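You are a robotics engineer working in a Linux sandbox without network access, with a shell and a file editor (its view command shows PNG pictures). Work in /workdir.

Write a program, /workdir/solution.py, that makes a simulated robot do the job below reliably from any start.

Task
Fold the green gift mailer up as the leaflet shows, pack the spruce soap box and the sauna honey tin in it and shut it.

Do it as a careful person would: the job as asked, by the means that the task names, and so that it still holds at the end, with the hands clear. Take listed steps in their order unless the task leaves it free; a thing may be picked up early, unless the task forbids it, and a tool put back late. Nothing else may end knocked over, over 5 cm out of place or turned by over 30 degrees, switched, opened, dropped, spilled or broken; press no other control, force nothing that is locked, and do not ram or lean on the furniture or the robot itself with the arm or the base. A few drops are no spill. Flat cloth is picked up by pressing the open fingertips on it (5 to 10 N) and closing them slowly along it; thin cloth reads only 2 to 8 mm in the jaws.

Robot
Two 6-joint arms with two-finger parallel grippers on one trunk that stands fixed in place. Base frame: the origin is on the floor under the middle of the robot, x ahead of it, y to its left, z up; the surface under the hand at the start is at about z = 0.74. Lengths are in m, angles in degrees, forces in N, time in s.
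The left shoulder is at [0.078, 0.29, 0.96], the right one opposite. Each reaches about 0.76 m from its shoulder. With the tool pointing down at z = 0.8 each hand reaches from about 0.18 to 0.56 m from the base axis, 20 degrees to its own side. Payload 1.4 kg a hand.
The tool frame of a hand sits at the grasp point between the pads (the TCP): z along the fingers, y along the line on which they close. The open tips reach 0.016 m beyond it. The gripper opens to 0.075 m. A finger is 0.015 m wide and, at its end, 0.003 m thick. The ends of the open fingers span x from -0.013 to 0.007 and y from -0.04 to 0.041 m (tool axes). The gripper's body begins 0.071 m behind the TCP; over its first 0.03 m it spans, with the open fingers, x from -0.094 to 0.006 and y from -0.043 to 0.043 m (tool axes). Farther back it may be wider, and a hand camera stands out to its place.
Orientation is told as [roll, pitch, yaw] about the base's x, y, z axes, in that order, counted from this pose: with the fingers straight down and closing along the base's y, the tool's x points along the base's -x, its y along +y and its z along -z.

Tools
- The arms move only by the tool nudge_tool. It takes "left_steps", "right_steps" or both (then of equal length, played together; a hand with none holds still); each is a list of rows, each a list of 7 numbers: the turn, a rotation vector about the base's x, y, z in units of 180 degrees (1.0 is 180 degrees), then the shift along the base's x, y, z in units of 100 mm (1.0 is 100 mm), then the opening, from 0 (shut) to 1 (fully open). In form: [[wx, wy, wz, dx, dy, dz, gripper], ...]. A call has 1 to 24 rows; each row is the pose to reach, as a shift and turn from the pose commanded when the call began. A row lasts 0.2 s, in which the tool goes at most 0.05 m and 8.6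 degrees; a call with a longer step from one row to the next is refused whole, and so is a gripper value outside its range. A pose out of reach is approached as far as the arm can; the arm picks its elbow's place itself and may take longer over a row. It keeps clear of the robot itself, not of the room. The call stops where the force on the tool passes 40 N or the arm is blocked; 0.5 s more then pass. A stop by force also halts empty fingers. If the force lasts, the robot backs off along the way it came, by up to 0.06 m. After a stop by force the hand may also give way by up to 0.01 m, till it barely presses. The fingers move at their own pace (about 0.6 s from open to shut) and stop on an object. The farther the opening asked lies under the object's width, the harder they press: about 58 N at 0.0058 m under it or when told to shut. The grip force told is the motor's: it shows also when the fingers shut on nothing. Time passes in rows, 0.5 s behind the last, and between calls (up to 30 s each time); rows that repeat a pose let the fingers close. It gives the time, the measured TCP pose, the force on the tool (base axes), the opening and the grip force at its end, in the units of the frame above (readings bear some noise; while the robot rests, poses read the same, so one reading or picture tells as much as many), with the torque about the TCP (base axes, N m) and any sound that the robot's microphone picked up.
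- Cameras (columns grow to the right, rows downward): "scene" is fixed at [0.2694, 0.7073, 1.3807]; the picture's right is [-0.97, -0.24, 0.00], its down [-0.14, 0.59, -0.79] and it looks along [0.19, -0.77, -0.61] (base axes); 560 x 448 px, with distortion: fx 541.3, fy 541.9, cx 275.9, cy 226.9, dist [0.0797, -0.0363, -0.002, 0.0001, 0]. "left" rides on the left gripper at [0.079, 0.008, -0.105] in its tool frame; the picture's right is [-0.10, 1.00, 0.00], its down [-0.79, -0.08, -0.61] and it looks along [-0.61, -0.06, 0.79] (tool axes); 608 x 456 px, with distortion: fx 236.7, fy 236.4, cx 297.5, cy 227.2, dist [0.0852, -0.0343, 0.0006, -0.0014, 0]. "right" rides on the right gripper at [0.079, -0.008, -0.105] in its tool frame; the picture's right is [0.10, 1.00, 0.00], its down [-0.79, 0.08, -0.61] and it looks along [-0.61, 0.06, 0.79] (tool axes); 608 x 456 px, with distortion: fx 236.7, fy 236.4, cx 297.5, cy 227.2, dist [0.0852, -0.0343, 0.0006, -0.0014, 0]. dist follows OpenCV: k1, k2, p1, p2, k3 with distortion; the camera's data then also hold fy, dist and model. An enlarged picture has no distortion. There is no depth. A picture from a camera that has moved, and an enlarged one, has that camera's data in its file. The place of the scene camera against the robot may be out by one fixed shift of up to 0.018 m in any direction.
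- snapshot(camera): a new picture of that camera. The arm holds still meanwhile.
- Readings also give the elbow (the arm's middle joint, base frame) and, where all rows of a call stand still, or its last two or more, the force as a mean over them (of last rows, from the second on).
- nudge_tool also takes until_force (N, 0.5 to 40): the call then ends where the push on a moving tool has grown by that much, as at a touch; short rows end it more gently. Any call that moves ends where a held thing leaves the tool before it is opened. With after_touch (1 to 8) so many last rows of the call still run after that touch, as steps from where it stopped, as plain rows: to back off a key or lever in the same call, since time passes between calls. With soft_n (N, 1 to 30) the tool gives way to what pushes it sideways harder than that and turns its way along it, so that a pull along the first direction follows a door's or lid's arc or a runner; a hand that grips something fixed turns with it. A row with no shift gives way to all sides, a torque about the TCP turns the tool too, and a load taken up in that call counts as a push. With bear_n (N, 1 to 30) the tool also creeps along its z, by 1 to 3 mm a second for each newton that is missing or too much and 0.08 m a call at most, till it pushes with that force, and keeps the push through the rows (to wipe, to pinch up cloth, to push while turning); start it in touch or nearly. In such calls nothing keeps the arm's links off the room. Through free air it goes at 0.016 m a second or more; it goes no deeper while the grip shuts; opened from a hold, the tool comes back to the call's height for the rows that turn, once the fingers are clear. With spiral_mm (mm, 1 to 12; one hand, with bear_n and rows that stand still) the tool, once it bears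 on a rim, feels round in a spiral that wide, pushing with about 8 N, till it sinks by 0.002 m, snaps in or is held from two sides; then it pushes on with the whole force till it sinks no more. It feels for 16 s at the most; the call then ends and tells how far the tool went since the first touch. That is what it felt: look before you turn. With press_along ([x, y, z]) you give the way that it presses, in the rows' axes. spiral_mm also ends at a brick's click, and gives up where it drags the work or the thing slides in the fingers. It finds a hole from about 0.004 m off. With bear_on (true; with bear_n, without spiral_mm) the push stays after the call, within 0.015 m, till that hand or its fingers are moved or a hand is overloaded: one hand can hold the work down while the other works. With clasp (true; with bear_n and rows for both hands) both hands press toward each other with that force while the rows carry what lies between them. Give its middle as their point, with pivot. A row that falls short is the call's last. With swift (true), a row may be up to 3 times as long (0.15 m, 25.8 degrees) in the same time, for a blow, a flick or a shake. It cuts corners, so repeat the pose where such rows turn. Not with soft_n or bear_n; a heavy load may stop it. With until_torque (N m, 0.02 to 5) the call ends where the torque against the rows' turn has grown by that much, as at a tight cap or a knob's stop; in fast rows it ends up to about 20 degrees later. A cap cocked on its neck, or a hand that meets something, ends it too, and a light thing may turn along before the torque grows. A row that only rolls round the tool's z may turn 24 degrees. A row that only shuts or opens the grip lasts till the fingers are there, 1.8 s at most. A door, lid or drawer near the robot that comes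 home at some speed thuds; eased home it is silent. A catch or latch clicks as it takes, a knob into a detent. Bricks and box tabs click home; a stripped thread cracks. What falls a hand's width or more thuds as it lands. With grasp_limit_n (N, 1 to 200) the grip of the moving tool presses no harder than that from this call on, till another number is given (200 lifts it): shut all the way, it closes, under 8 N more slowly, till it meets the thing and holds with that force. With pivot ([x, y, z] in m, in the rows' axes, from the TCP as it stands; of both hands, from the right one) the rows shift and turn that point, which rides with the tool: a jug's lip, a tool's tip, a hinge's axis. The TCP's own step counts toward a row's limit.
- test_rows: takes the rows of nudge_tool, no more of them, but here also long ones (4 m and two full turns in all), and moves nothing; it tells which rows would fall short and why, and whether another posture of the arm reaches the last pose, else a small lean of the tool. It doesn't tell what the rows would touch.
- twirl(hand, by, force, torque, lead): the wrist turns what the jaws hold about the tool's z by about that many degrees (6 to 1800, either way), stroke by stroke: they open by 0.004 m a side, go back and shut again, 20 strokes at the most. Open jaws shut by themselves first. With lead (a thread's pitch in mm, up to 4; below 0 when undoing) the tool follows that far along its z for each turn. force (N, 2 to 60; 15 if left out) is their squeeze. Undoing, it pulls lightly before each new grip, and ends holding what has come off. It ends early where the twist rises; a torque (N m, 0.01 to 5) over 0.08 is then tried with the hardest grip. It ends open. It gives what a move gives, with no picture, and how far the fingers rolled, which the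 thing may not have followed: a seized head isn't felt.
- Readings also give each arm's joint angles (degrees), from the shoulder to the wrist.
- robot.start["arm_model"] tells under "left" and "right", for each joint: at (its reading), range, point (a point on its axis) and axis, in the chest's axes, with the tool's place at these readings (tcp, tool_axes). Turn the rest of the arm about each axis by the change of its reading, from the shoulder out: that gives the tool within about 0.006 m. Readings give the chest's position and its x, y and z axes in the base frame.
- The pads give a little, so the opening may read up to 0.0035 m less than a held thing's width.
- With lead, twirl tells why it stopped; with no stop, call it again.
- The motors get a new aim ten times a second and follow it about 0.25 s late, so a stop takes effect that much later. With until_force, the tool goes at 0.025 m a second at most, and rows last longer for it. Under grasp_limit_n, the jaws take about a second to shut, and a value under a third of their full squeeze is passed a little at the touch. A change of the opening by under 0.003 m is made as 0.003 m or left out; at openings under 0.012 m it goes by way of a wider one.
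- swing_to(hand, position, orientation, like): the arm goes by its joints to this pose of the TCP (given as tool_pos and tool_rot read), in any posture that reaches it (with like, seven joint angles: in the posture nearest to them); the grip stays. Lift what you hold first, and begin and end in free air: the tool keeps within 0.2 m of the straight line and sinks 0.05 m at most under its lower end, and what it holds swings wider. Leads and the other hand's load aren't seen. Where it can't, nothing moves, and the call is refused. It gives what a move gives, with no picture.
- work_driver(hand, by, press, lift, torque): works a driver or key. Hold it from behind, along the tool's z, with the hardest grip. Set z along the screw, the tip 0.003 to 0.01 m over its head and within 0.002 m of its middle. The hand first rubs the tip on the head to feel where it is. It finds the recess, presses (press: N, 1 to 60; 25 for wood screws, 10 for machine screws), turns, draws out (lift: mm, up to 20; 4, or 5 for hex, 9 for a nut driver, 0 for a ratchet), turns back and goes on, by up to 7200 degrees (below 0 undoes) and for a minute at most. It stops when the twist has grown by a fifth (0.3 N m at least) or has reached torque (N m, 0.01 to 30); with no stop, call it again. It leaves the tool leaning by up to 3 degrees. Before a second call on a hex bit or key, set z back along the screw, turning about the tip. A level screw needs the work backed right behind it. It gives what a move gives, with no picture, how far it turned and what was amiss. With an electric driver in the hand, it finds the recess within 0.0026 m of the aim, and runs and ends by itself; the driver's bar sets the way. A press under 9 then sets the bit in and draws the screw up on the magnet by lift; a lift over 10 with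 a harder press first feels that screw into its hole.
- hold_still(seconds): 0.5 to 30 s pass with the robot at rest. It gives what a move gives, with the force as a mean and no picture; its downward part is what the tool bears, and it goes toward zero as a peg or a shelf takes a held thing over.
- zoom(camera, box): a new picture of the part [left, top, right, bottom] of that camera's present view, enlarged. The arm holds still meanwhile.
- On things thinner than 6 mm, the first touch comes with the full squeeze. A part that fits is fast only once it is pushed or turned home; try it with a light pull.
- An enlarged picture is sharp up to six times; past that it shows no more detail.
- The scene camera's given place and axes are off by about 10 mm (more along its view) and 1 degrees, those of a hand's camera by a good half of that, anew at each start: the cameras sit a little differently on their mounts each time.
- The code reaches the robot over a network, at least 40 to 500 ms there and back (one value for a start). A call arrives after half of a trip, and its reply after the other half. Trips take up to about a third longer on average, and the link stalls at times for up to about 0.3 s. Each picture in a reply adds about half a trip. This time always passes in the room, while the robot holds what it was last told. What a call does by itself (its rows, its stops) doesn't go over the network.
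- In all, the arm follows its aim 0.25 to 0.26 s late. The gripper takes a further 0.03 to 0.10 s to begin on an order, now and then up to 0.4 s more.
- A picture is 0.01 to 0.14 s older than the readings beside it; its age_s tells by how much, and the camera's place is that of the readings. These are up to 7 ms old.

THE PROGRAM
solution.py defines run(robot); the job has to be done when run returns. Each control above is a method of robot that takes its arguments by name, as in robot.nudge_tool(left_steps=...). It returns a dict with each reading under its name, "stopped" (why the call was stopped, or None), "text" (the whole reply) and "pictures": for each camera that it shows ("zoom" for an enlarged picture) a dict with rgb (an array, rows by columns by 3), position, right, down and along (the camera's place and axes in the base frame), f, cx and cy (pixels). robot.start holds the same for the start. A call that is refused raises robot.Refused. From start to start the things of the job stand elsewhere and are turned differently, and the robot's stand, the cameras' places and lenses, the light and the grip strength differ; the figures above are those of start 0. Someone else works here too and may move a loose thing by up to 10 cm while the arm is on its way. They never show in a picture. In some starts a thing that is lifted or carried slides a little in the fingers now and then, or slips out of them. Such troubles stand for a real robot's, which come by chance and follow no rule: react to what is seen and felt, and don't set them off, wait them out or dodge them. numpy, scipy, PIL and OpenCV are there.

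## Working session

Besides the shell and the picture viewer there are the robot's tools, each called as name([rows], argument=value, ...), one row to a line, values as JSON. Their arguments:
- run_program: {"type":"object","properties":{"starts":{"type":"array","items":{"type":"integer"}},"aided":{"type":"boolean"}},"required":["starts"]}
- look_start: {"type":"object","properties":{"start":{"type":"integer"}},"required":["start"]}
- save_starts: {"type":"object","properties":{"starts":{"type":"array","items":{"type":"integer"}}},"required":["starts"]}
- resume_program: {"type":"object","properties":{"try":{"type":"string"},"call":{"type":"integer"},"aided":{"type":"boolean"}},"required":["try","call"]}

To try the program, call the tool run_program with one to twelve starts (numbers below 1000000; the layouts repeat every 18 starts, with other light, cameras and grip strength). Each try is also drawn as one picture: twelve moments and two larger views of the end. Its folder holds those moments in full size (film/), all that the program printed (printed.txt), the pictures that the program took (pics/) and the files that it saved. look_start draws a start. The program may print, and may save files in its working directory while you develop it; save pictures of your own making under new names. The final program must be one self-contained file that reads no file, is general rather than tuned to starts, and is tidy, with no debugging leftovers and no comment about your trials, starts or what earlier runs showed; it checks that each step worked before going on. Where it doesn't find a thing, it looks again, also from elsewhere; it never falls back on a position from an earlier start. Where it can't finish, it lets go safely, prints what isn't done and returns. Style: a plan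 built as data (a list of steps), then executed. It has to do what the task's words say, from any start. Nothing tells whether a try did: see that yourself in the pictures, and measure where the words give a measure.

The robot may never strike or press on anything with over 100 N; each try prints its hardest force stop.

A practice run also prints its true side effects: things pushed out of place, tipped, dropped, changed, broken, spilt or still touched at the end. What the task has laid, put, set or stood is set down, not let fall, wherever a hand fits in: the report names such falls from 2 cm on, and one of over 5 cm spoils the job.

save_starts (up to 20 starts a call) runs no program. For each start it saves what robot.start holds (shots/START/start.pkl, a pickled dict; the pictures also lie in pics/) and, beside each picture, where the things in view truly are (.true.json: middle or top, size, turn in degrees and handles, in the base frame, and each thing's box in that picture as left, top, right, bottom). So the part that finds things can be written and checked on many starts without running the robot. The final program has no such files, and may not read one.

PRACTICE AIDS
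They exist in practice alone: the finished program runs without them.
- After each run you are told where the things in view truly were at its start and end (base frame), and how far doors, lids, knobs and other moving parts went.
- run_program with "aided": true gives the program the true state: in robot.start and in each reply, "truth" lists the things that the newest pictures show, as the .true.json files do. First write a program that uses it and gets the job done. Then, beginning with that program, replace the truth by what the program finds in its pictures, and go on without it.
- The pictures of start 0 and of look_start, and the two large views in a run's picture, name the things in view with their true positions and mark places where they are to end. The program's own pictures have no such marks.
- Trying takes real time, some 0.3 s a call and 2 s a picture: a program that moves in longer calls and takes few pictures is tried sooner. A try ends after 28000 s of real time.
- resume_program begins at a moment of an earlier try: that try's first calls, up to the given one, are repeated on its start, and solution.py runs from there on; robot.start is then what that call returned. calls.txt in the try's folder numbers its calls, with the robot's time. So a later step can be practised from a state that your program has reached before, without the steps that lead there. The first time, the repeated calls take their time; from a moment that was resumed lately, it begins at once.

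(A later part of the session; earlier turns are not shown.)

```bash
cd /workdir/dev; ls; wc -l src/*.py x0.py x1.py e12.py; cat go.sh last.sh res.sh; cat src/a_geo.py src/b_rig.py
```

```text
chk.py
dry.py
e1.py
e10.py
e11.py
e12.py
e2.py
e3.py
e4.py
e5.py
e6.py
e7.py
e8.py
e9.py
f1.py
g1.py
g2.py
gfit.py
gfit0.py
gfit1.py
gfit2.py
gfit3.py
go.sh
guard.pkl
guard2.pkl
guard_x.npy
guard_x0.npy
guard_x1.npy
kfit.py
kin.py
last.sh
lib0.py
lib1.py
mont.py
pnp.pkl
res.sh
s1.py
s2.py
s3.py
s4.py
s5.py
s6.py
s7.py
s8.py
src
t.py
t2.py
top.py
v1.py
v2.py
v3.py
v4.py
v5.py
vlib.py
x0.py
x1.py
  179 src/a_geo.py
  131 src/b_rig.py
  138 src/c_see.py
  157 src/d_track.py
   81 x0.py
   41 x1.py
  111 e12.py
  838 total
cat src/a_geo.py src/b_rig.py src/c_see.py src/d_track.py x0.py "$@" > ../solution.py; python3 -m py_compile ../solution.py
cd /workdir; p=$(ls -d runs/* | tail -1 | sed 's/_start.*//'); date
for d in ${p}_*; do rm -f L; ln -s $d L; echo $d; tail -8 $d/printed.txt | cut -c1-300; cut -c1-240 $d/log.txt | tail -n ${1:-200}; done
# sh res.sh rundir stage : append checkpoint to solution.py
python3 - "$@" <<'P'
import sys,base64,re
d='/workdir/runs/'+sys.argv[1]; n=int(re.search(rf'== ckpt {sys.argv[2]} call (\d+)',open(d+'/log.txt').read())[1])
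open('/workdir/solution.py','a').write(f"\nCK=({sys.argv[2]!r},{n},{base64.b64encode(open(f'{d}/ck_{sys.argv[2]}.pkl','rb').read())!r})\n"); print(sys.argv[1],'call',n)
P
import cv2
import numpy as np
from scipy.optimize import least_squares
from scipy.spatial.transform import Rotation

# Lengths are in mm, angles in degrees and forces in N. The mailer's own axes are
# U (from the front wall to the lid), V (to its left) and UP, from the middle of its base.
U, V, UP = np.eye(3)
LEFT, RIGHT = 1, -1
NAME = {LEFT: 'left', RIGHT: 'right'}


def vec(*a):
    return np.array(a, float)


def unit(v):
    return np.asarray(v, float) / np.linalg.norm(v)


def sin(a):
    return np.sin(np.radians(a))


def cos(a):
    return np.cos(np.radians(a))


def heading(a):
    return vec(cos(a), sin(a), 0)


def turn(axis, angle=1.0):
    """Rotation matrix about an axis."""
    return cv2.Rodrigues(np.radians(np.asarray(axis, float) * angle))[0]


def turn_of(R):
    """Rotation vector of a matrix, in degrees."""
    return Rotation.from_matrix(R).as_rotvec(degrees=True)


def attitude(camera, *leans):
    """Tool axes: fingers down and the camera toward a heading, then leant by (heading, angle) pairs."""
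    x = heading(camera)
    R = np.column_stack([x, np.cross(-UP, x), -UP])
    for toward, angle in leans:
        R = turn(heading(toward + 90), angle) @ R
    return R


class Frame:
    """A rigid placement."""

    def __init__(self, R=np.eye(3), t=np.zeros(3)):
        self.R, self.t = np.asarray(R, float), np.asarray(t, float)

    def __call__(self, p):
        return np.asarray(p, float) @ self.R.T + self.t

    def __matmul__(self, other):
        return Frame(self.R @ other.R, self(other.t))

    @property
    def inv(self):
        return Frame(self.R.T, -self.R.T @ self.t)

    @property
    def yaw(self):
        return np.degrees(np.arctan2(self.R[1, 0], self.R[0, 0]))


def on_table(x, y, yaw, z=740.0):
    return Frame(turn(UP, yaw), vec(x, y, z))


# ---------------------------------------------------------------- the arms
SHOULDER = {LEFT: vec(60, 300, 960), RIGHT: vec(60, -300, 960)}
UPPER_ARM, FOREARM, WRIST, TOOL, TOOL_SIDE, ELBOW_ZERO = 264.0, 252.2, 73.9, 166.4, 43.7, 13.76
JOINT_LOW, JOINT_HIGH = vec(-148, -88, 25, -88, 2, -118), vec(173, 118, 175, 88, 178, 118)
SAG = vec(0, 0.1, 0.06, 0.7, 1.9, 0.8)                      # degrees per N m that the readings miss
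DRAG = vec(0.05, 0.22, 0.17, 0.7, 0.62, 0.85)               # degrees by which friction holds a joint back
GIVE = SAG + np.degrees(1 / vec(280, 300, 250, 35, 13, 8))  # degrees per N m in all


def joints(hand, tool):
    """Joint angles that give a tool frame, or None."""
    x, _, z = tool.R.T
    w = tool.t - TOOL * z - TOOL_SIDE * x - SHOULDER[hand]
    swing = np.degrees(np.arctan2(w[1], w[0]))
    out, across = heading(swing), heading(swing + 90)
    pitch = np.degrees(np.arctan2(z @ out, z[2])) % 360
    r, h = np.hypot(w[0], w[1]) - 20 - WRIST * sin(pitch), w[2] - WRIST * cos(pitch)
    c = (r * r + h * h - UPPER_ARM ** 2 - FOREARM ** 2) / (2 * UPPER_ARM * FOREARM)
    if abs(c) > 1:
        return None
    bend = np.degrees(np.arccos(c))
    q2 = np.degrees(np.arctan2(r, h) - np.arctan2(FOREARM * sin(bend), UPPER_ARM + FOREARM * c))
    x0 = out * cos(pitch) - UP * sin(pitch)
    roll = np.degrees(np.arctan2(x @ np.cross(z, x0), x @ x0))
    side = np.degrees(np.arcsin(np.clip(z @ across, -1, 1)))
    return vec(-hand * swing, q2, bend + ELBOW_ZERO, pitch - q2 - bend - ELBOW_ZERO, 90 + hand * side, -hand * roll)


def arm_at(hand, q):
    """Tool frame, and a point on and the axis of each joint."""
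    out, across = heading(-hand * q[0]), heading(90 - hand * q[0])

    def way(a):
        return out * sin(a) + UP * cos(a)

    pitch, side = q[1] + q[2] + q[3], hand * (q[4] - 90)
    p2 = SHOULDER[hand] + 20 * out
    p3 = p2 + UPPER_ARM * way(q[1])
    p4 = p3 + FOREARM * way(q[1] + q[2] - ELBOW_ZERO)
    w = p4 + WRIST * way(pitch)
    z, x0 = way(pitch) * cos(side) + across * sin(side), way(pitch + 90)
    x = x0 * cos(q[5]) - hand * np.cross(z, x0) * sin(q[5])
    tool = Frame(np.column_stack([x, np.cross(z, x), z]), w + TOOL * z + TOOL_SIDE * x)
    points = np.array([SHOULDER[hand], p2, p3, p4, w, w])
    return tool, points, np.array([-hand * UP, across, across, across, -hand * x0, -hand * z])


def joint_room(hand, tool):
    q = joints(hand, tool)
    return -99.0 if q is None else min((q - JOINT_LOW).min(), (JOINT_HIGH - q).min())


def loaded(hand, tool, at, force):
    """The command that makes the soft arm push with a force at a point while the tool stays where it is."""
    q = joints(hand, tool)
    if q is None:
        return tool
    _, points, axes = arm_at(hand, q)
    return arm_at(hand, q + GIVE * (np.cross(axes, at - points) @ force) / 1000)[0]


# ---------------------------------------------------------------- the mailer
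CARD = 3.0


def blank():
    """Panels of the flat blank: name -> (parent, point on the crease, way from the crease, outline)."""
    def box(u0, u1, v):
        return [(u0, -v), (u1, -v), (u1, v), (u0, v)]

    corner = [(252 + 20 * sin(a), 52.5 + 20 * cos(a)) for a in (0, 22.5, 45, 67.5, 90)]
    tuck = [(219, 72.5), *corner, *[(u, -v) for u, v in corner[::-1]], (219, -72.5)]
    notch = [(-114 + 10 * sin(a), 10 * cos(a)) for a in range(0, 181, 45)]
    panels = {'base': (None, None, None, box(-54, 54, 88)),
              'front': ('base', (-54, 0), -U, [(-114, -85), (-54, -85), (-54, 85), (-114, 85), *notch]),
              'back': ('base', (54, 0), U, box(54, 114.7, 85)),
              'lid': ('back', (114.7, 0), U, box(114.7, 219, 77.5)),
              'tuck': ('lid', (219, 0), U, tuck)}
    ear = [(112, 85), (110.5, 109), (97, 135), (61.5, 135), (57, 130), (56, 85)]
    wing = [(116, 77.5), (118, 90), (124, 101), (134, 111), (146, 121), (159, 130), (192, 130), (210, 77.5)]
    inner = [(48, 156), (48, 214.5), (36, 214.5), (36, 218.5), (19, 218.5), (19, 214.5)]
    for s, side in NAME.items():
        for name, parent, v, outline in (
                ('front ear', 'front', 85, [(-u, v) for u, v in ear]), ('back ear', 'back', 85, ear),
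                ('wing', 'lid', 77.5, wing),
                ('outer', 'base', 88.2, [(-54.5, 88.2), (54.5, 88.2), (54.5, 149.3), (-54.5, 149.3)]),
                ('top', side + ' outer', 149.3, [(-50.5, 149.3), (50.5, 149.3), (50.5, 156), (-50.5, 156)]),
                ('inner', side + ' top', 156, inner + [(-u, v) for u, v in inner[::-1]])):
            panels[f'{side} {name}'] = (parent, (0, s * v), s * V, [(u, s * v) for u, v in outline])
    return panels


PANELS = blank()


def folded(angles):
    """Where each panel has gone from its place in the flat blank, for these crease angles."""
    frames = {'base': Frame()}
    for name, (parent, point, way, _) in PANELS.items():
        if parent:
            R, p = turn(np.cross(way, UP), angles.get(name, 0.0)), vec(*point, CARD / 2)
            frames[name] = frames[parent] @ Frame(R, p - R @ p)
    return frames


# ---------------------------------------------------------------- moving
class Trouble(Exception):
    """A step did not go as it should."""


class Pose:
    """A fingertip at a point, with tool axes R. With finger (a direction) it is the pad on that side,
    else the middle between the pads; push is the force that it is to bring to bear."""

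    def __init__(self, point, R, opening=0.0, finger=None, push=None, corner=0.0):
        self.point, self.R, self.opening, self.finger = np.asarray(point, float), R, opening, finger
        self.push, self.corner = push, corner

    def but(self, shift=(0, 0, 0), **changes):
        other = Pose(self.point + shift, self.R, self.opening, self.finger, self.push, self.corner)
        other.__dict__.update(changes)
        return other

    @property
    def tip(self):
        side = 0 if self.finger is None else np.sign(self.R[:, 1] @ self.finger)
        return vec(self.corner, side * self.opening / 2, 16)

    @property
    def tool(self):
        return Frame(self.R, self.point - self.R @ self.tip)


class Arms:
    """Moves the hands through poses that are given in the axes of self.work."""

    def __init__(self, robot):
        self.robot, self.reading = robot, robot.start
        self.work = Frame()
        self.aim = {h: self.read(h) for h in NAME}
        self.opening = {h: min(75.0, self.width(h)) for h in NAME}
        self.pose, self.adrift = {}, set()
        self.lead = {h: np.zeros(6) for h in NAME}

    def read(self, hand):
        R = Rotation.from_euler('xyz', self.reading[NAME[hand] + '_tool_rot'], degrees=True).as_matrix()
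        return Frame(R @ np.diag([-1.0, 1, -1]), 1000 * np.array(self.reading[NAME[hand] + '_tool_pos']))

    def width(self, hand):
        return 1000 * self.reading[NAME[hand] + '_grip_width']

    def grip(self, hand):
        return self.reading[NAME[hand] + '_grip_force']

    def force(self, hand):
        return self.work.R.T @ self.reading[NAME[hand] + '_ft_force']

    def as_read(self, hand, tool):
        return tool

    def as_true(self, hand, tool):
        return tool

    def tool(self, hand):
        """Where the tool is, in the work's axes."""
        return self.work.inv @ self.as_true(hand, self.read(hand))

    def tip(self, hand):
        return self.tool(hand)(self.pose[hand].tip)

    def command(self, hand, pose, before):
        """What to ask of the arm, coming from the command before, so that it gets to a pose."""
        tool = self.as_read(hand, self.work @ pose.tool)
        if pose.push is not None:
            tool = loaded(hand, tool, tool(pose.tip), self.work.R @ pose.push)
        q, q_before = joints(hand, tool), joints(hand, before)
        if q is None or q_before is None:
            return tool
        self.lead[hand] = np.clip(2 * self.lead[hand] + q - q_before, -DRAG, DRAG)
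        return arm_at(hand, q + self.lead[hand])[0]

    def move(self, paths, step=40.0, swing=8.0, **options):
        """Plays {hand: poses} together; tells whether they were played to their end."""
        paths = {h: p if isinstance(p, list) else [p] for h, p in paths.items()}
        now = {h: (self.aim[h], self.opening[h]) for h in paths}
        rows = {h: [] for h in paths}
        for i in range(max(map(len, paths.values()))):
            poses = {h: p[min(i, len(p) - 1)] for h, p in paths.items()}
            goal = {h: (self.command(h, p, now[h][0]), p.opening) for h, p in poses.items()}
            legs = {h: (goal[h][0].t - now[h][0].t, turn_of(goal[h][0].R @ now[h][0].R.T)) for h in paths}
            count = max(1, *(int(np.ceil(max(np.linalg.norm(d) / step, np.linalg.norm(w) / swing)))
                             for d, w in legs.values()))
            for h, (d, w) in legs.items():
                tool, opening = now[h]
                rows[h] += [(Frame(turn(w, k) @ tool.R, tool.t + k * d), opening + k * (goal[h][1] - opening))
                            for k in np.arange(1, count + 1) / count]
            now = goal
        self.pose.update(poses)
        return all(self.play({h: r[i:i + 24] for h, r in rows.items()}, options)
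                   for i in range(0, len(rows[h]), 24))

    def play(self, rows, options):
        steps = {NAME[h] + '_steps': [[*map(float, turn_of(tool.R @ self.aim[h].R.T) / 180),
                                       *map(float, (tool.t - self.aim[h].t) / 100),
                                       float(np.clip(opening / 75, 0, 1))] for tool, opening in r]
                 for h, r in rows.items()}
        self.reading = self.robot.nudge_tool(**steps, **options)
        cut = bool(self.reading['stopped']) or any('reach' in key for key in self.reading)
        for h, r in rows.items():
            self.aim[h], self.opening[h] = self.read(h) if cut else r[-1][0], r[-1][1]
        if cut:
            self.adrift.update(rows)
        return not cut

    def go(self, hand, *poses, **options):
        return self.move({hand: list(poses)}, **options)

    def here(self, hand):
        tool = self.work.inv @ self.as_true(hand, self.aim[hand])
        return Pose(tool(vec(0, 0, 16)), tool.R, self.opening[hand])

    def travel(self, hand, pose, height):
        """Up to a height, across, and down to a pose."""
        way = [p.but(UP * max(0, height - p.point[2]), push=None) for p in (self.here(hand), pose)]
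        if hand in self.adrift and self.go(hand, *way):
            self.aim[hand] = arm_at(hand, joints(hand, self.read(hand)) + self.lead[hand])[0]
            self.adrift.discard(hand)
            way = []
        return self.go(hand, *way, pose)


def polar(hinge, way, angle, radius):
    """The point at a radius on a flap that lay along way from its hinge and has turned up by an angle."""
    return np.asarray(hinge, float) + radius * (way * cos(angle) + UP * sin(angle))
```

```bash
cd /workdir/dev; cat x0.py x1.py e12.py
```

```text
import builtins,pickle
from PIL import Image
np.set_printoptions(precision=1,suppress=True,linewidth=200)
def print(*a):
    with open('log.txt','a') as f: builtins.print(*a,file=f)
TN={'front wall':'front','back wall':'back','lid':'lid','tuck flap':'tuck'}
for _s in ('left','right'):
    for _a,_b in (('front ear','front ear'),('back ear','back ear'),('outer wall','outer'),('wall top','top'),('inner wall','inner'),('lid wing','wing')): TN[f'{_s} {_a}']=f'{_s} {_b}'
def ab(k): return k[0].upper() if ' ' not in k else ''.join(w[0] for w in k.split())
def thing(r,n): return next((t for t in r.get('truth',[]) if t['name']==n),None)
def ff(a): return ','.join(f'{x:.0f}' for x in a)
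class Dev:
    def truth(s): return getattr(s,'tr',s.reading)
    def true_angles(s): return {TN[t['name'][18:]]:t['now'] for t in s.truth().get('truth',[]) if 'now' in t}
    def true_frame(s):
        m=thing(s.truth(),'green gift mailer')
        return m and on_table(m['centre'][0]*1000,m['centre'][1]*1000,m['yaw']+90)
    def play(s,rows,options):
        ok=super().play(rows,options); s.tr=s.reading
        if not ok: print('   !',str(s.reading['stopped'])[:90],[str(v)[:110] for k,v in s.reading.items() if 'reach' in k])
        if not ok and getattr(s,'strict',0): raise Trouble('cut')
        return ok
    def picture(s,hand):
        r=s.robot; s.tr=r.snapshot(camera=NAME[hand]); p=s.tr['pictures'][NAME[hand]]; s.nl=getattr(s,'nl',0)+1
        pickle.dump((hand,p,s.reading,s.tr.get('truth'),{k:getattr(s,k) for k in('state','doubt','rest','mount_errors','angles')}),open(f'look{s.nl:02d}.pkl','wb'))
        class R: snapshot=staticmethod(lambda camera:s.tr)
        s.robot=R
        try: return super().picture(hand)
        finally: s.robot=r
    def look(s,hand,moved=3.,**k):
        w=s.work; a=s.tool(hand)(TIP); ok=super().look(hand,moved,**k)
        if not ok or s.share<.75 or k or np.linalg.norm(s.tool(hand)(TIP)-a)>5: print(f'   look{s.nl} {NAME[hand][0]} {s.share:.2f} d{ff(s.tool(hand)(TIP)-a)}',*[f"{ab(n.replace('_',' '))}={s.angles.get(n.replace('_',' '),0):.0f}" for n in k],'|',s.st())
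        m=s.true_frame()
        if m: s.ref=m
        return ok
    def st(s):
        o=' '.join(f'{ab(k)}={v:.0f}' for k,v in sorted(s.true_angles().items()) if abs(v)>1.5); m=thing(s.truth(),'green gift mailer')
        if m:
            w=getattr(s,'ref',s.work); d=w.inv(np.array(m['centre'])*1000)-[0,0,1]; y=(m['yaw']+90-w.yaw+180)%360-180
            if np.abs(d).max()>1.6 or abs(y)>1.2 or m['tilt']>1: o+=f" M{ff(d)} y{y:.0f} t{m['tilt']}"
        return o
    def pr(s,tag,*hands):
        print(tag,*[f"{NAME[h][0]} {ff(s.tip(h))} e{ff(s.tip(h)-s.pose[h].point)} F{ff(s.force(h))} g{s.width(h):.0f}/{s.grip(h):.1f}" for h in hands],'|',s.st())
    def scene(s):
        s.tr=s.robot.snapshot(camera='scene'); s.sc=s.tr['pictures']['scene']; return s.sc
    def shot(s,name,at=(0,0,30),size=400,cam='scene'):
        if cam=='scene':
            c=s.sc if hasattr(s,'sc') else s.scene(); d=s.work(at)/1000-c['position']; z=d@c['along']; u=c['cx']+c['f']*(d@c['right'])/z; v=c['cy']+c['f']*(d@c['down'])/z
            w=min(280,c['f']*size/2000/z); h=w*0.8; u=np.clip(u,w,560-w); v=np.clip(v,h,448-h)
            s.tr=s.robot.zoom(camera='scene',box=[int(u-w),int(v-h),int(u+w),int(v+h)]); p=s.tr['pictures']['zoom']
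        else: s.tr=s.robot.snapshot(camera=cam); p=s.tr['pictures'][cam]
        Image.fromarray(p['rgb']).save(name+'.png'); pickle.dump((p,s.reading,s.tr.get('truth')),open(name+'.pkl','wb'))
    def ckpt(s,name):
        pickle.dump({k:v for k,v in s.__dict__.items() if k not in('robot','tr','sc')}|{'reading':{k:v for k,v in s.reading.items() if k!='pictures'}},open(f'ck_{name}.pkl','wb')) if 'dry' not in s.reading else 0
        print(f'== ckpt {name} call {getattr(s.robot,"n",0)} t={s.reading["clock"]}')
class Count:
    def __init__(s,r,n=0): s.r=r; s.n=n; s.start=r.start; s.Refused=r.Refused; s.m=getattr(r,'m',None)
    def __getattr__(s,k):
        def f(**a): s.n+=1; return getattr(s.r,k)(**a)
        return f
class _P(pickle.Pickler):
    def reducer_override(s,o):
        if type(o).__name__ in('Frame','Pose','View'): return dict,([('__c',type(o).__name__),*o.__dict__.items()],)
        return NotImplemented
pickle.dump=lambda o,f:_P(f).dump(o)
def revive(o):
    if isinstance(o,dict):
        d={k:revive(v) for k,v in o.items() if k!='__c'}
        if '__c' not in o: return d
        x=object.__new__(globals()[o['__c']]); x.__dict__=d; return x
    return type(o)(map(revive,o)) if isinstance(o,(list,tuple)) else o
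def stages(cls,robot,todo):
    ck=globals().get('CK'); names=[f.__name__ for f in todo]
    if ck and 'dry' not in robot.start:
        import base64; b=object.__new__(cls); b.__dict__=revive(pickle.loads(base64.b64decode(ck[2]))); b.robot=Count(robot,ck[1]); todo=todo[names.index(ck[0])+1:]
    else: b=cls(Count(robot))
    try:
        for f in todo: f(b); b.ckpt(f.__name__)
    except Trouble as e: print('TROUBLE',e); b.shot('trouble')
L,R=LEFT,RIGHT
class X(Dev,Tracker):
    def need(s,ok,why):
        if not ok and 'dry' not in s.reading: raise Trouble(why)
    def hold(s,h,P,A,F=22,hi=100,g=0,**loose):
        low=min((A@vec(x,y*(g/2+3),0))[2] for x in(-8,7) for y in(-1,1)); p=Pose(np.array(P)-low*UP,A,g)
        s.travel(h,p.but(20*UP),hi); s.look(h,2,**loose); f=F*0.7; s.go(h,p,p.but(push=-f*UP),step=8)
        for _ in range(3):
            if abs(s.force(h)[2]-F)<4 or 'dry' in s.reading: break
            f+=0.7*(F-s.force(h)[2]); s.go(h,p.but(push=-f*UP))
        s.pr('hold',h)
    def catch(s,h,E,way,A,load,hi=80,g=40,corner=0):
        p=Pose(E+way*6,A,g,way,corner=corner); s.travel(h,p.but(18*UP),hi); s.look(h,2); s.scene()
        s.go(h,p.but(-1*UP),step=8); f=load+2; z=-3.
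        for k in range(5):
            s.go(h,p.but(z*UP-way*6,push=-way*f),step=8)
            if s.grip(h)>load*0.45 and s.force(h)[2]>2: break
            f+=np.clip(load*1.1-2*s.grip(h),0,3); z-=np.clip((6-s.force(h)[2])/3,-1,2)
        s.pr(f'push{k} {f:.1f} {z:.1f}',h)
        return p,f
def begin(b):
    if 'dry' not in b.reading: b.state[22:]=(330,-130,0)
    b.look(R,200); b.look(L,.5)
    b.move({h:Pose(b.work.inv((300,260*h,900)),attitude(140*h),70) for h in NAME}); b.look(R,.5); b.look(L,.5)
def first(b):
    b.touch=('front','back')
    b.hold(R,(82,-25,3),attitude(-110,(-80,32)),25)
    A=attitude(90,(180,12)); p,f=b.catch(L,vec(-114,56,0),-U,A,6); H=vec(54,56,0); b.expect=None
    b.go(L,*[p.but(point=polar(H,-U,a,168),push=(U*cos(a)-UP*sin(a))*(f-2)+1.5*vec(sin(a),0,cos(a))) for a in (1,2,4,8,16,24,32,40,46,52)]); b.pr('arc',L)
    b.need(b.grip(L)>1,'slipped')
    b.go(L,*[p.but(point=polar(H,-U,a,r)) for a,r in [(48,160),(40,163),(30,168),(20,178)]],Pose((-122,56,30),A,66,-U)); b.pr('down',L)
def second(b):
    A=attitude(90,(180,12),(90,8)); H=vec(54,56,0); p=Pose(H,A,66,-U)
    for a in (25,40,55,72):
        b.go(L,p.but(point=polar(H,-U,a,168)+A[:,2]*22,push=U*3,opening=66 if a<50 else 40)); b.pr(f'a{a}',L)
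    b.need(b.grip(L)>.4,'not hooked')
    p=b.pose[L].but(push=None); b.go(L,*[p.but(opening=g) for g in (30,20,10,0,0)]); b.pr('pinch',L)
    b.need(b.width(L)>.8,'no pinch')
    q=b.pose[R].but(push=None); b.go(R,q.but((0,-15,30)),q.but((0,-150,100)))
    b.go(L,*[Pose(polar(H,-U,a,108)+UP*36,attitude(90,(180,t),(90,8))) for a,t in [(50,8),(25,4),(10,0),(0,0)]]); b.pr('low',L)
    b.shot('a2'); b.angles.update(front=90,back=30); b.need(b.look(R,10,front=10,back=15,lid=5),'lost')
def att(s,c,*le): return attitude(s*c,*[(s*a,t) for a,t in le])
def lift(b,h,d):
    b.go(h,b.pose[h].but(push=None),b.pose[h].but(d,push=None))
def nrm(way,a): return way*cos(a+90)+UP*sin(a+90)

def away(b,h,d=100):
    p=b.pose[h].but(push=None); b.go(h,p,p.but(-p.R[:,2]*d))
def snd(b): print([(k,v) for k,v in b.reading.items() if ("sound" in k or "heard" in k)],[l for l in b.reading["text"].splitlines() if "click" in l])
def park(b,h): b.travel(h,Pose((-20,170*h,135),att(h,130,(90,20)),b.opening[h]),125)
def crush(b,h,p,H,way,r):
    f=8
    for a in (150,156,161,166,171,174,174,174):
        b.go(h,p.but(point=polar(H,way,a,r)-2*nrm(way,a),push=f*(nrm(way,a)-UP)/2-way*4),step=6); b.pr(f'c{a}',h); f+=np.clip((30-b.force(h)[2])*.6,-3,7)
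        if b.tip(h)[2]<15: break
def back(b):
    b.touch=('front','back','tuck','lid'); b.strict=1
    p=b.pose[L]; b.go(L,p.but(opening=12),p.but(opening=25)); b.go(L,p.but((-12,0,10),opening=50),p.but((-20,0,60),opening=50)); b.angles['front']=44
    b.hold(L,(-10,179,3),attitude(88,(88,35)),23,hi=100,g=60,front=10,back=10)
    H=vec(54,-30,1.5); B0=b.angles['back']; b.expect={'front':40}
    def P(B,r,t=0,deep=0,k=1):
        A=attitude(-184,(-125,28*k),(0,t)); return Pose(polar(H,U,B,r)+A[:,2]*deep-V*20*k,A,0,corner=7)
    b.go(R,P(B0,200).but((0,-60,30)),P(B0,236),P(B0,238,0,26)); b.look(R,2,back=5,lid=5); b.scene(); B0=b.angles['back']
    b.go(R,P(B0,236,0,26),P(B0,218,0,22),P(B0+12,218,0,22)); b.pr('hook',R)
    b.go(R,P(60,218,0,22),P(75,195,10),P(90,195,17),P(105,180,20),P(120,150,15,0,.7),P(130,100,5,0,.3),P(135,70,0,0,.1),P(138,50,0,0,0)); b.pr('138',R)
    crush(b,R,P(138,50,0,0,0).but(corner=0),H,U,52); b.shot('a1')
    b.go(R,*[P(*a) for a in((150,52,0,0,0),(135,70,0,0,.1),(125,110,5,0,.3),(115,170,15,0,.7),(100,190,20),(85,195,20),(75,245,10))]); b.pr('ret',R)
    b.angles.update({'back':90,'left back ear':-42,'right back ear':-42}); del b.expect
    b.go(R,P(75,245,10).but((0,-170,0)),Pose((40,-220,170),att(R,130,(90,20)),0))
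def over(b):
    b.hold(R,(0,-186,3),attitude(-90,(-90,35)),26,hi=100,g=68,front=10,back=10); b.scene(); away(b,L,110)
    H=vec(-54,-28,1.5); F0=b.angles['front']; A=attitude(98,(150,20)); p=Pose(polar(H,-U,F0,60)+(-18,0,-15),A,0); p.point[2]=max(p.point[2],4)
    b.travel(L,p.but(UP*25),100); b.look(L,2,front=5); b.scene(); b.go(L,p); b.pr('at',L)
    b.go(L,*[p.but(point=polar(H,-U,a,53)-2*nrm(-U,a),push=3*nrm(-U,a)+U*2*(a>85)) for a in (F0,F0+15,65,80,95,110,125,140)]); b.pr('over',L,R)
    crush(b,L,p,H,-U,52)
    b.go(L,*[p.but(point=polar(H,-U,a,50)-3*nrm(-U,a)) for a in (160,145,130,110,90,75)],p.but(point=polar(H,-U,75,50)-A[:,2]*60)); b.pr('off',L)
    b.angles.update({'front':90,'left front ear':-42,'right front ear':-42})
    park(b,L); b.shot('a2')
def wallpt(s,O,psi,r,u=0,off=0):
    n=s*V; k=polar((u,s*88.2,1.5),n,O,61.1); k=polar(k,n,(O+psi)/2,6.7); return polar(polar(k,n,psi,r),n,psi-90,off)

def lever(b,h,H,way,rad,A,a0,a1,load,keep=False):
    E=polar(H,way,a0,rad); off=A[:,2]*min(24,E[2]+1.5)/-A[2,2]; off[0]*=way[0]**2; p=Pose(E+off,A,40,way,corner=7*(A[2,0]<-.1)); z=UP*(-1.5 if E[2]<15 else 0)
    b.go(h,p.but(way*10+UP*15),p.but(way*8)); b.go(h,p.but(z+way*6),p.but(z,push=-way*load),step=8); b.pr('catch',h)
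    arc=[a for a in a0+vec(1,2,4,8,14,22,30,40,50,60,70,80,90) if a<a1-3]+[a1]
    for k in range(0,len(arc),5):
        b.go(h,*[p.but(point=polar(H,way,a,rad)+off,push=-way*max(2.5,load*cos(a))+UP*1.5*cos(a)) for a in arc[k:k+5]]); b.pr(f'a{arc[k:k+5][-1]:.0f}',h)
    if keep: return
    b.go(h,*[p.but(point=polar(H,way,a,rad)+off) for a in np.linspace(a1,a1*.4,4)[1:]],p.but(point=polar(H,way,a1*.35,rad)+off+way*18)); b.pr('back',h)

def ear(b,s,w):
    n=f"{NAME[s]} {'front' if w<0 else 'back'} ear"; b.touch=(n,)
    def P(E,r=38,off=3):
        A=att(s,75,(75,36)) if w<0 else att(s,*[f(np.interp(E,(-50,138),x)) for f,x in ((float,(200,238)),(lambda t:(180,t),(27,30)),(lambda t:(90,t),(52,42)))])
        return Pose(vec(w*(56-r*sin(E)),s*(85+r*cos(E)),20)+off*vec(w*cos(E),s*sin(E),0),A,0)
    lead=[P(E).but(point=vec(w*u,s*v,20)) for E,u,v in (((-50,118,104),(-50,105,108),(-30,90,115),(-10,72,119),(20,48,122)) if w>0 else ((0,105,112),(0,84,117),(0,60,123),(0,42,121)))]
    p=lead[0]
    b.travel(s,p.but(UP*45),110); b.look(s,2,front=5,back=5,**{n:10}); b.scene(); b.go(s,p); b.pr('at',s)
    b.expect={**b.angles,n:140}
    b.go(s,*lead[1:],*[P(E).but(push=1.5*vec(-w*cos(E),-s*sin(E),0)) for E in(50,75,100,120,140,155,168)]); b.pr('E',s)
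    b.expect={**b.angles,n:100}; q=P(65,38,8); b.go(s,*[P(E,38,6) for E in(140,110,85)],q,q.but(-q.R[:,2]*70)); b.pr('out',s); b.angles[n]=72; del b.expect
def earsL(b):
    ear(b,L,1); ear(b,L,-1)
def earsR(b):
    b.hold(L,(-10,179,3),attitude(88,(88,35)),23,hi=90,g=60,front=5,back=5); away(b,R,90)
    ear(b,R,1); ear(b,R,-1); b.shot('a5')
def grab(b,h):
    b.touch=('front',); A=att(h,90,(90,30)); p=Pose((-55,44*h,26),A,44)
    b.travel(h,p.but(-A[:,2]*60),95); b.look(h,3,back=5); b.scene(); b.go(h,p); b.go(h,*[p.but(opening=g) for g in(25,10,0,0)]); b.pr('grab',h)
    p=p.but(opening=0); z=b.tip(h)[2]; p.point[2]=z; b.go(h,p.but(push=-12*UP)); b.pr('press',h); b.angles['front']=90
def letgo(b,h):
    p=b.pose[h].but(push=None); b.go(h,p,p.but(opening=20),p.but(opening=40)); away(b,h,80)
def knee(b,s):
    n=s*V; N=NAME[s]; b.touch=(N+' inner',N+' outer',N+' top','front')
    A=att(s,180,(180,16),(90,12)); H=vec(-27,s*152,1.5); b.expect=dict(b.angles); psi=0
    b.travel(s,Pose((-27,s*236,30),A,40,n),100); b.look(s,5); b.scene()
    for i in range(3):
        lever(b,s,H,n,66.5,A,psi,75,6); b.angles[N+' top']=max(psi,25)
        b.look(s,2,**{N+' top':15,N+' outer':2}); b.scene(); psi=b.angles[N+' top']+b.angles.get(N+' outer',0)
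        if psi>17: break
def shovel(b,s):
    n=s*V; N=NAME[s]; H=vec(-15,s*88.2,1.5)
    def P(O,r,t,f=0,dz=0): return Pose(polar(H,n,O,r)-3*nrm(n,O)*min(1,O/10)+dz*UP,att(s,180,(180,20),(90,t)),0,push=f*(-n*cos(O)+UP*.4*(O>0)*cos(O)))
    b.go(s,P(0,150,30,0,30),P(0,135,48,0,10),P(0,100,48,0,4)); b.pr('sh0',s)
    b.go(s,P(0,75,48,0,1),P(0,65,48,2,0),P(0,63,48,3,0),step=8); b.pr('sh1',s)
    b.go(s,*[P(O,r,48,f) for O,r,f in((4,63,3),(9,62,3),(16,60,3),(26,58,2))]); b.pr('sh2',s)
    b.go(s,*[P(O,53,t,2) for O,t in((40,45),(55,40),(70,35),(82,32),(90,30))]); b.pr('sh3',s,-s)
    b.angles.update({N+' outer':90,N+' top':30,N+' front ear':90,N+' back ear':90})
def grabR(b):
    grab(b,R); away(b,L,80)
def kneeL(b): knee(b,L)
def shovelL(b): shovel(b,L)
def feel(b,s=L):
    n=s*V; b.strict=0; b.expect={**b.angles,NAME[s]+' top':90,NAME[s]+' inner':90}
    for k in range(3):
        b.go(s,PP(s,-4.5,54,28,0,-4)); off=(b.tip(s)-b.pose[s].point)@n; b.pr(f'feel {off:.1f}',s,-s); b.work=b.work@Frame(t=n*off)
        if off>-2: break
    b.go(s,PP(s,-8,56,28,0,0),PP(s,-6,66,28,15,0),PP(s,0,73,28,26,0)); b.pr('up',s)
def PP(s,d,z,t,g=None,fv=0,fz=0,u=-28,lu=20): return Pose((u,s*(88.2-d),z),att(s,180,(180,lu),(90,t)),(d+1.5)/cos(t) if g is None else g,-s*V,push=s*V*fv+UP*fz+U*-fz*.25,corner=7)
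def roll(b,s=L):
    n=s*V
    b.go(s,PP(s,4,70,28,28,-3)); b.pr('over',s)
    for d,z,f in ((10,68,6),(15,63,8),(21,56,6),(26,46,4)): b.go(s,PP(s,d,z,28,34,-f*.7,-f)); b.pr(f'press{z}',s)
    for t,dep,u,lu in ((25,30,-22,23),(18,38,-18,26),(10,44,-15,28)):
        b.go(s,PP(s,8+dep*sin(t),63-dep*cos(t),t,None,-1,-4,u,lu)); b.pr(f't{t}',s)
    snd(b)
def seat(b,s=L):
    def Q(l,g=0,z=6,f=0,u=20): return Pose((u,s*85,z),att(s,180,(180,l)),g,corner=7,push=-f*UP)
    b.go(s,Q(30,16,20,0,-8),Q(32,12,16,0,5),Q(40,12,14,0,18)); b.pr('low',s); snd(b)
    for l,z in ((46,12),(49,8),(52,6)): b.go(s,Q(l,12,z)); b.pr(f'l{l}',s); snd(b)
    b.shot('a7')
def run(robot): stages(X,robot,[begin,first,second,back,over,earsL,earsR,grabR,kneeL,shovelL,feel,roll,seat])
```

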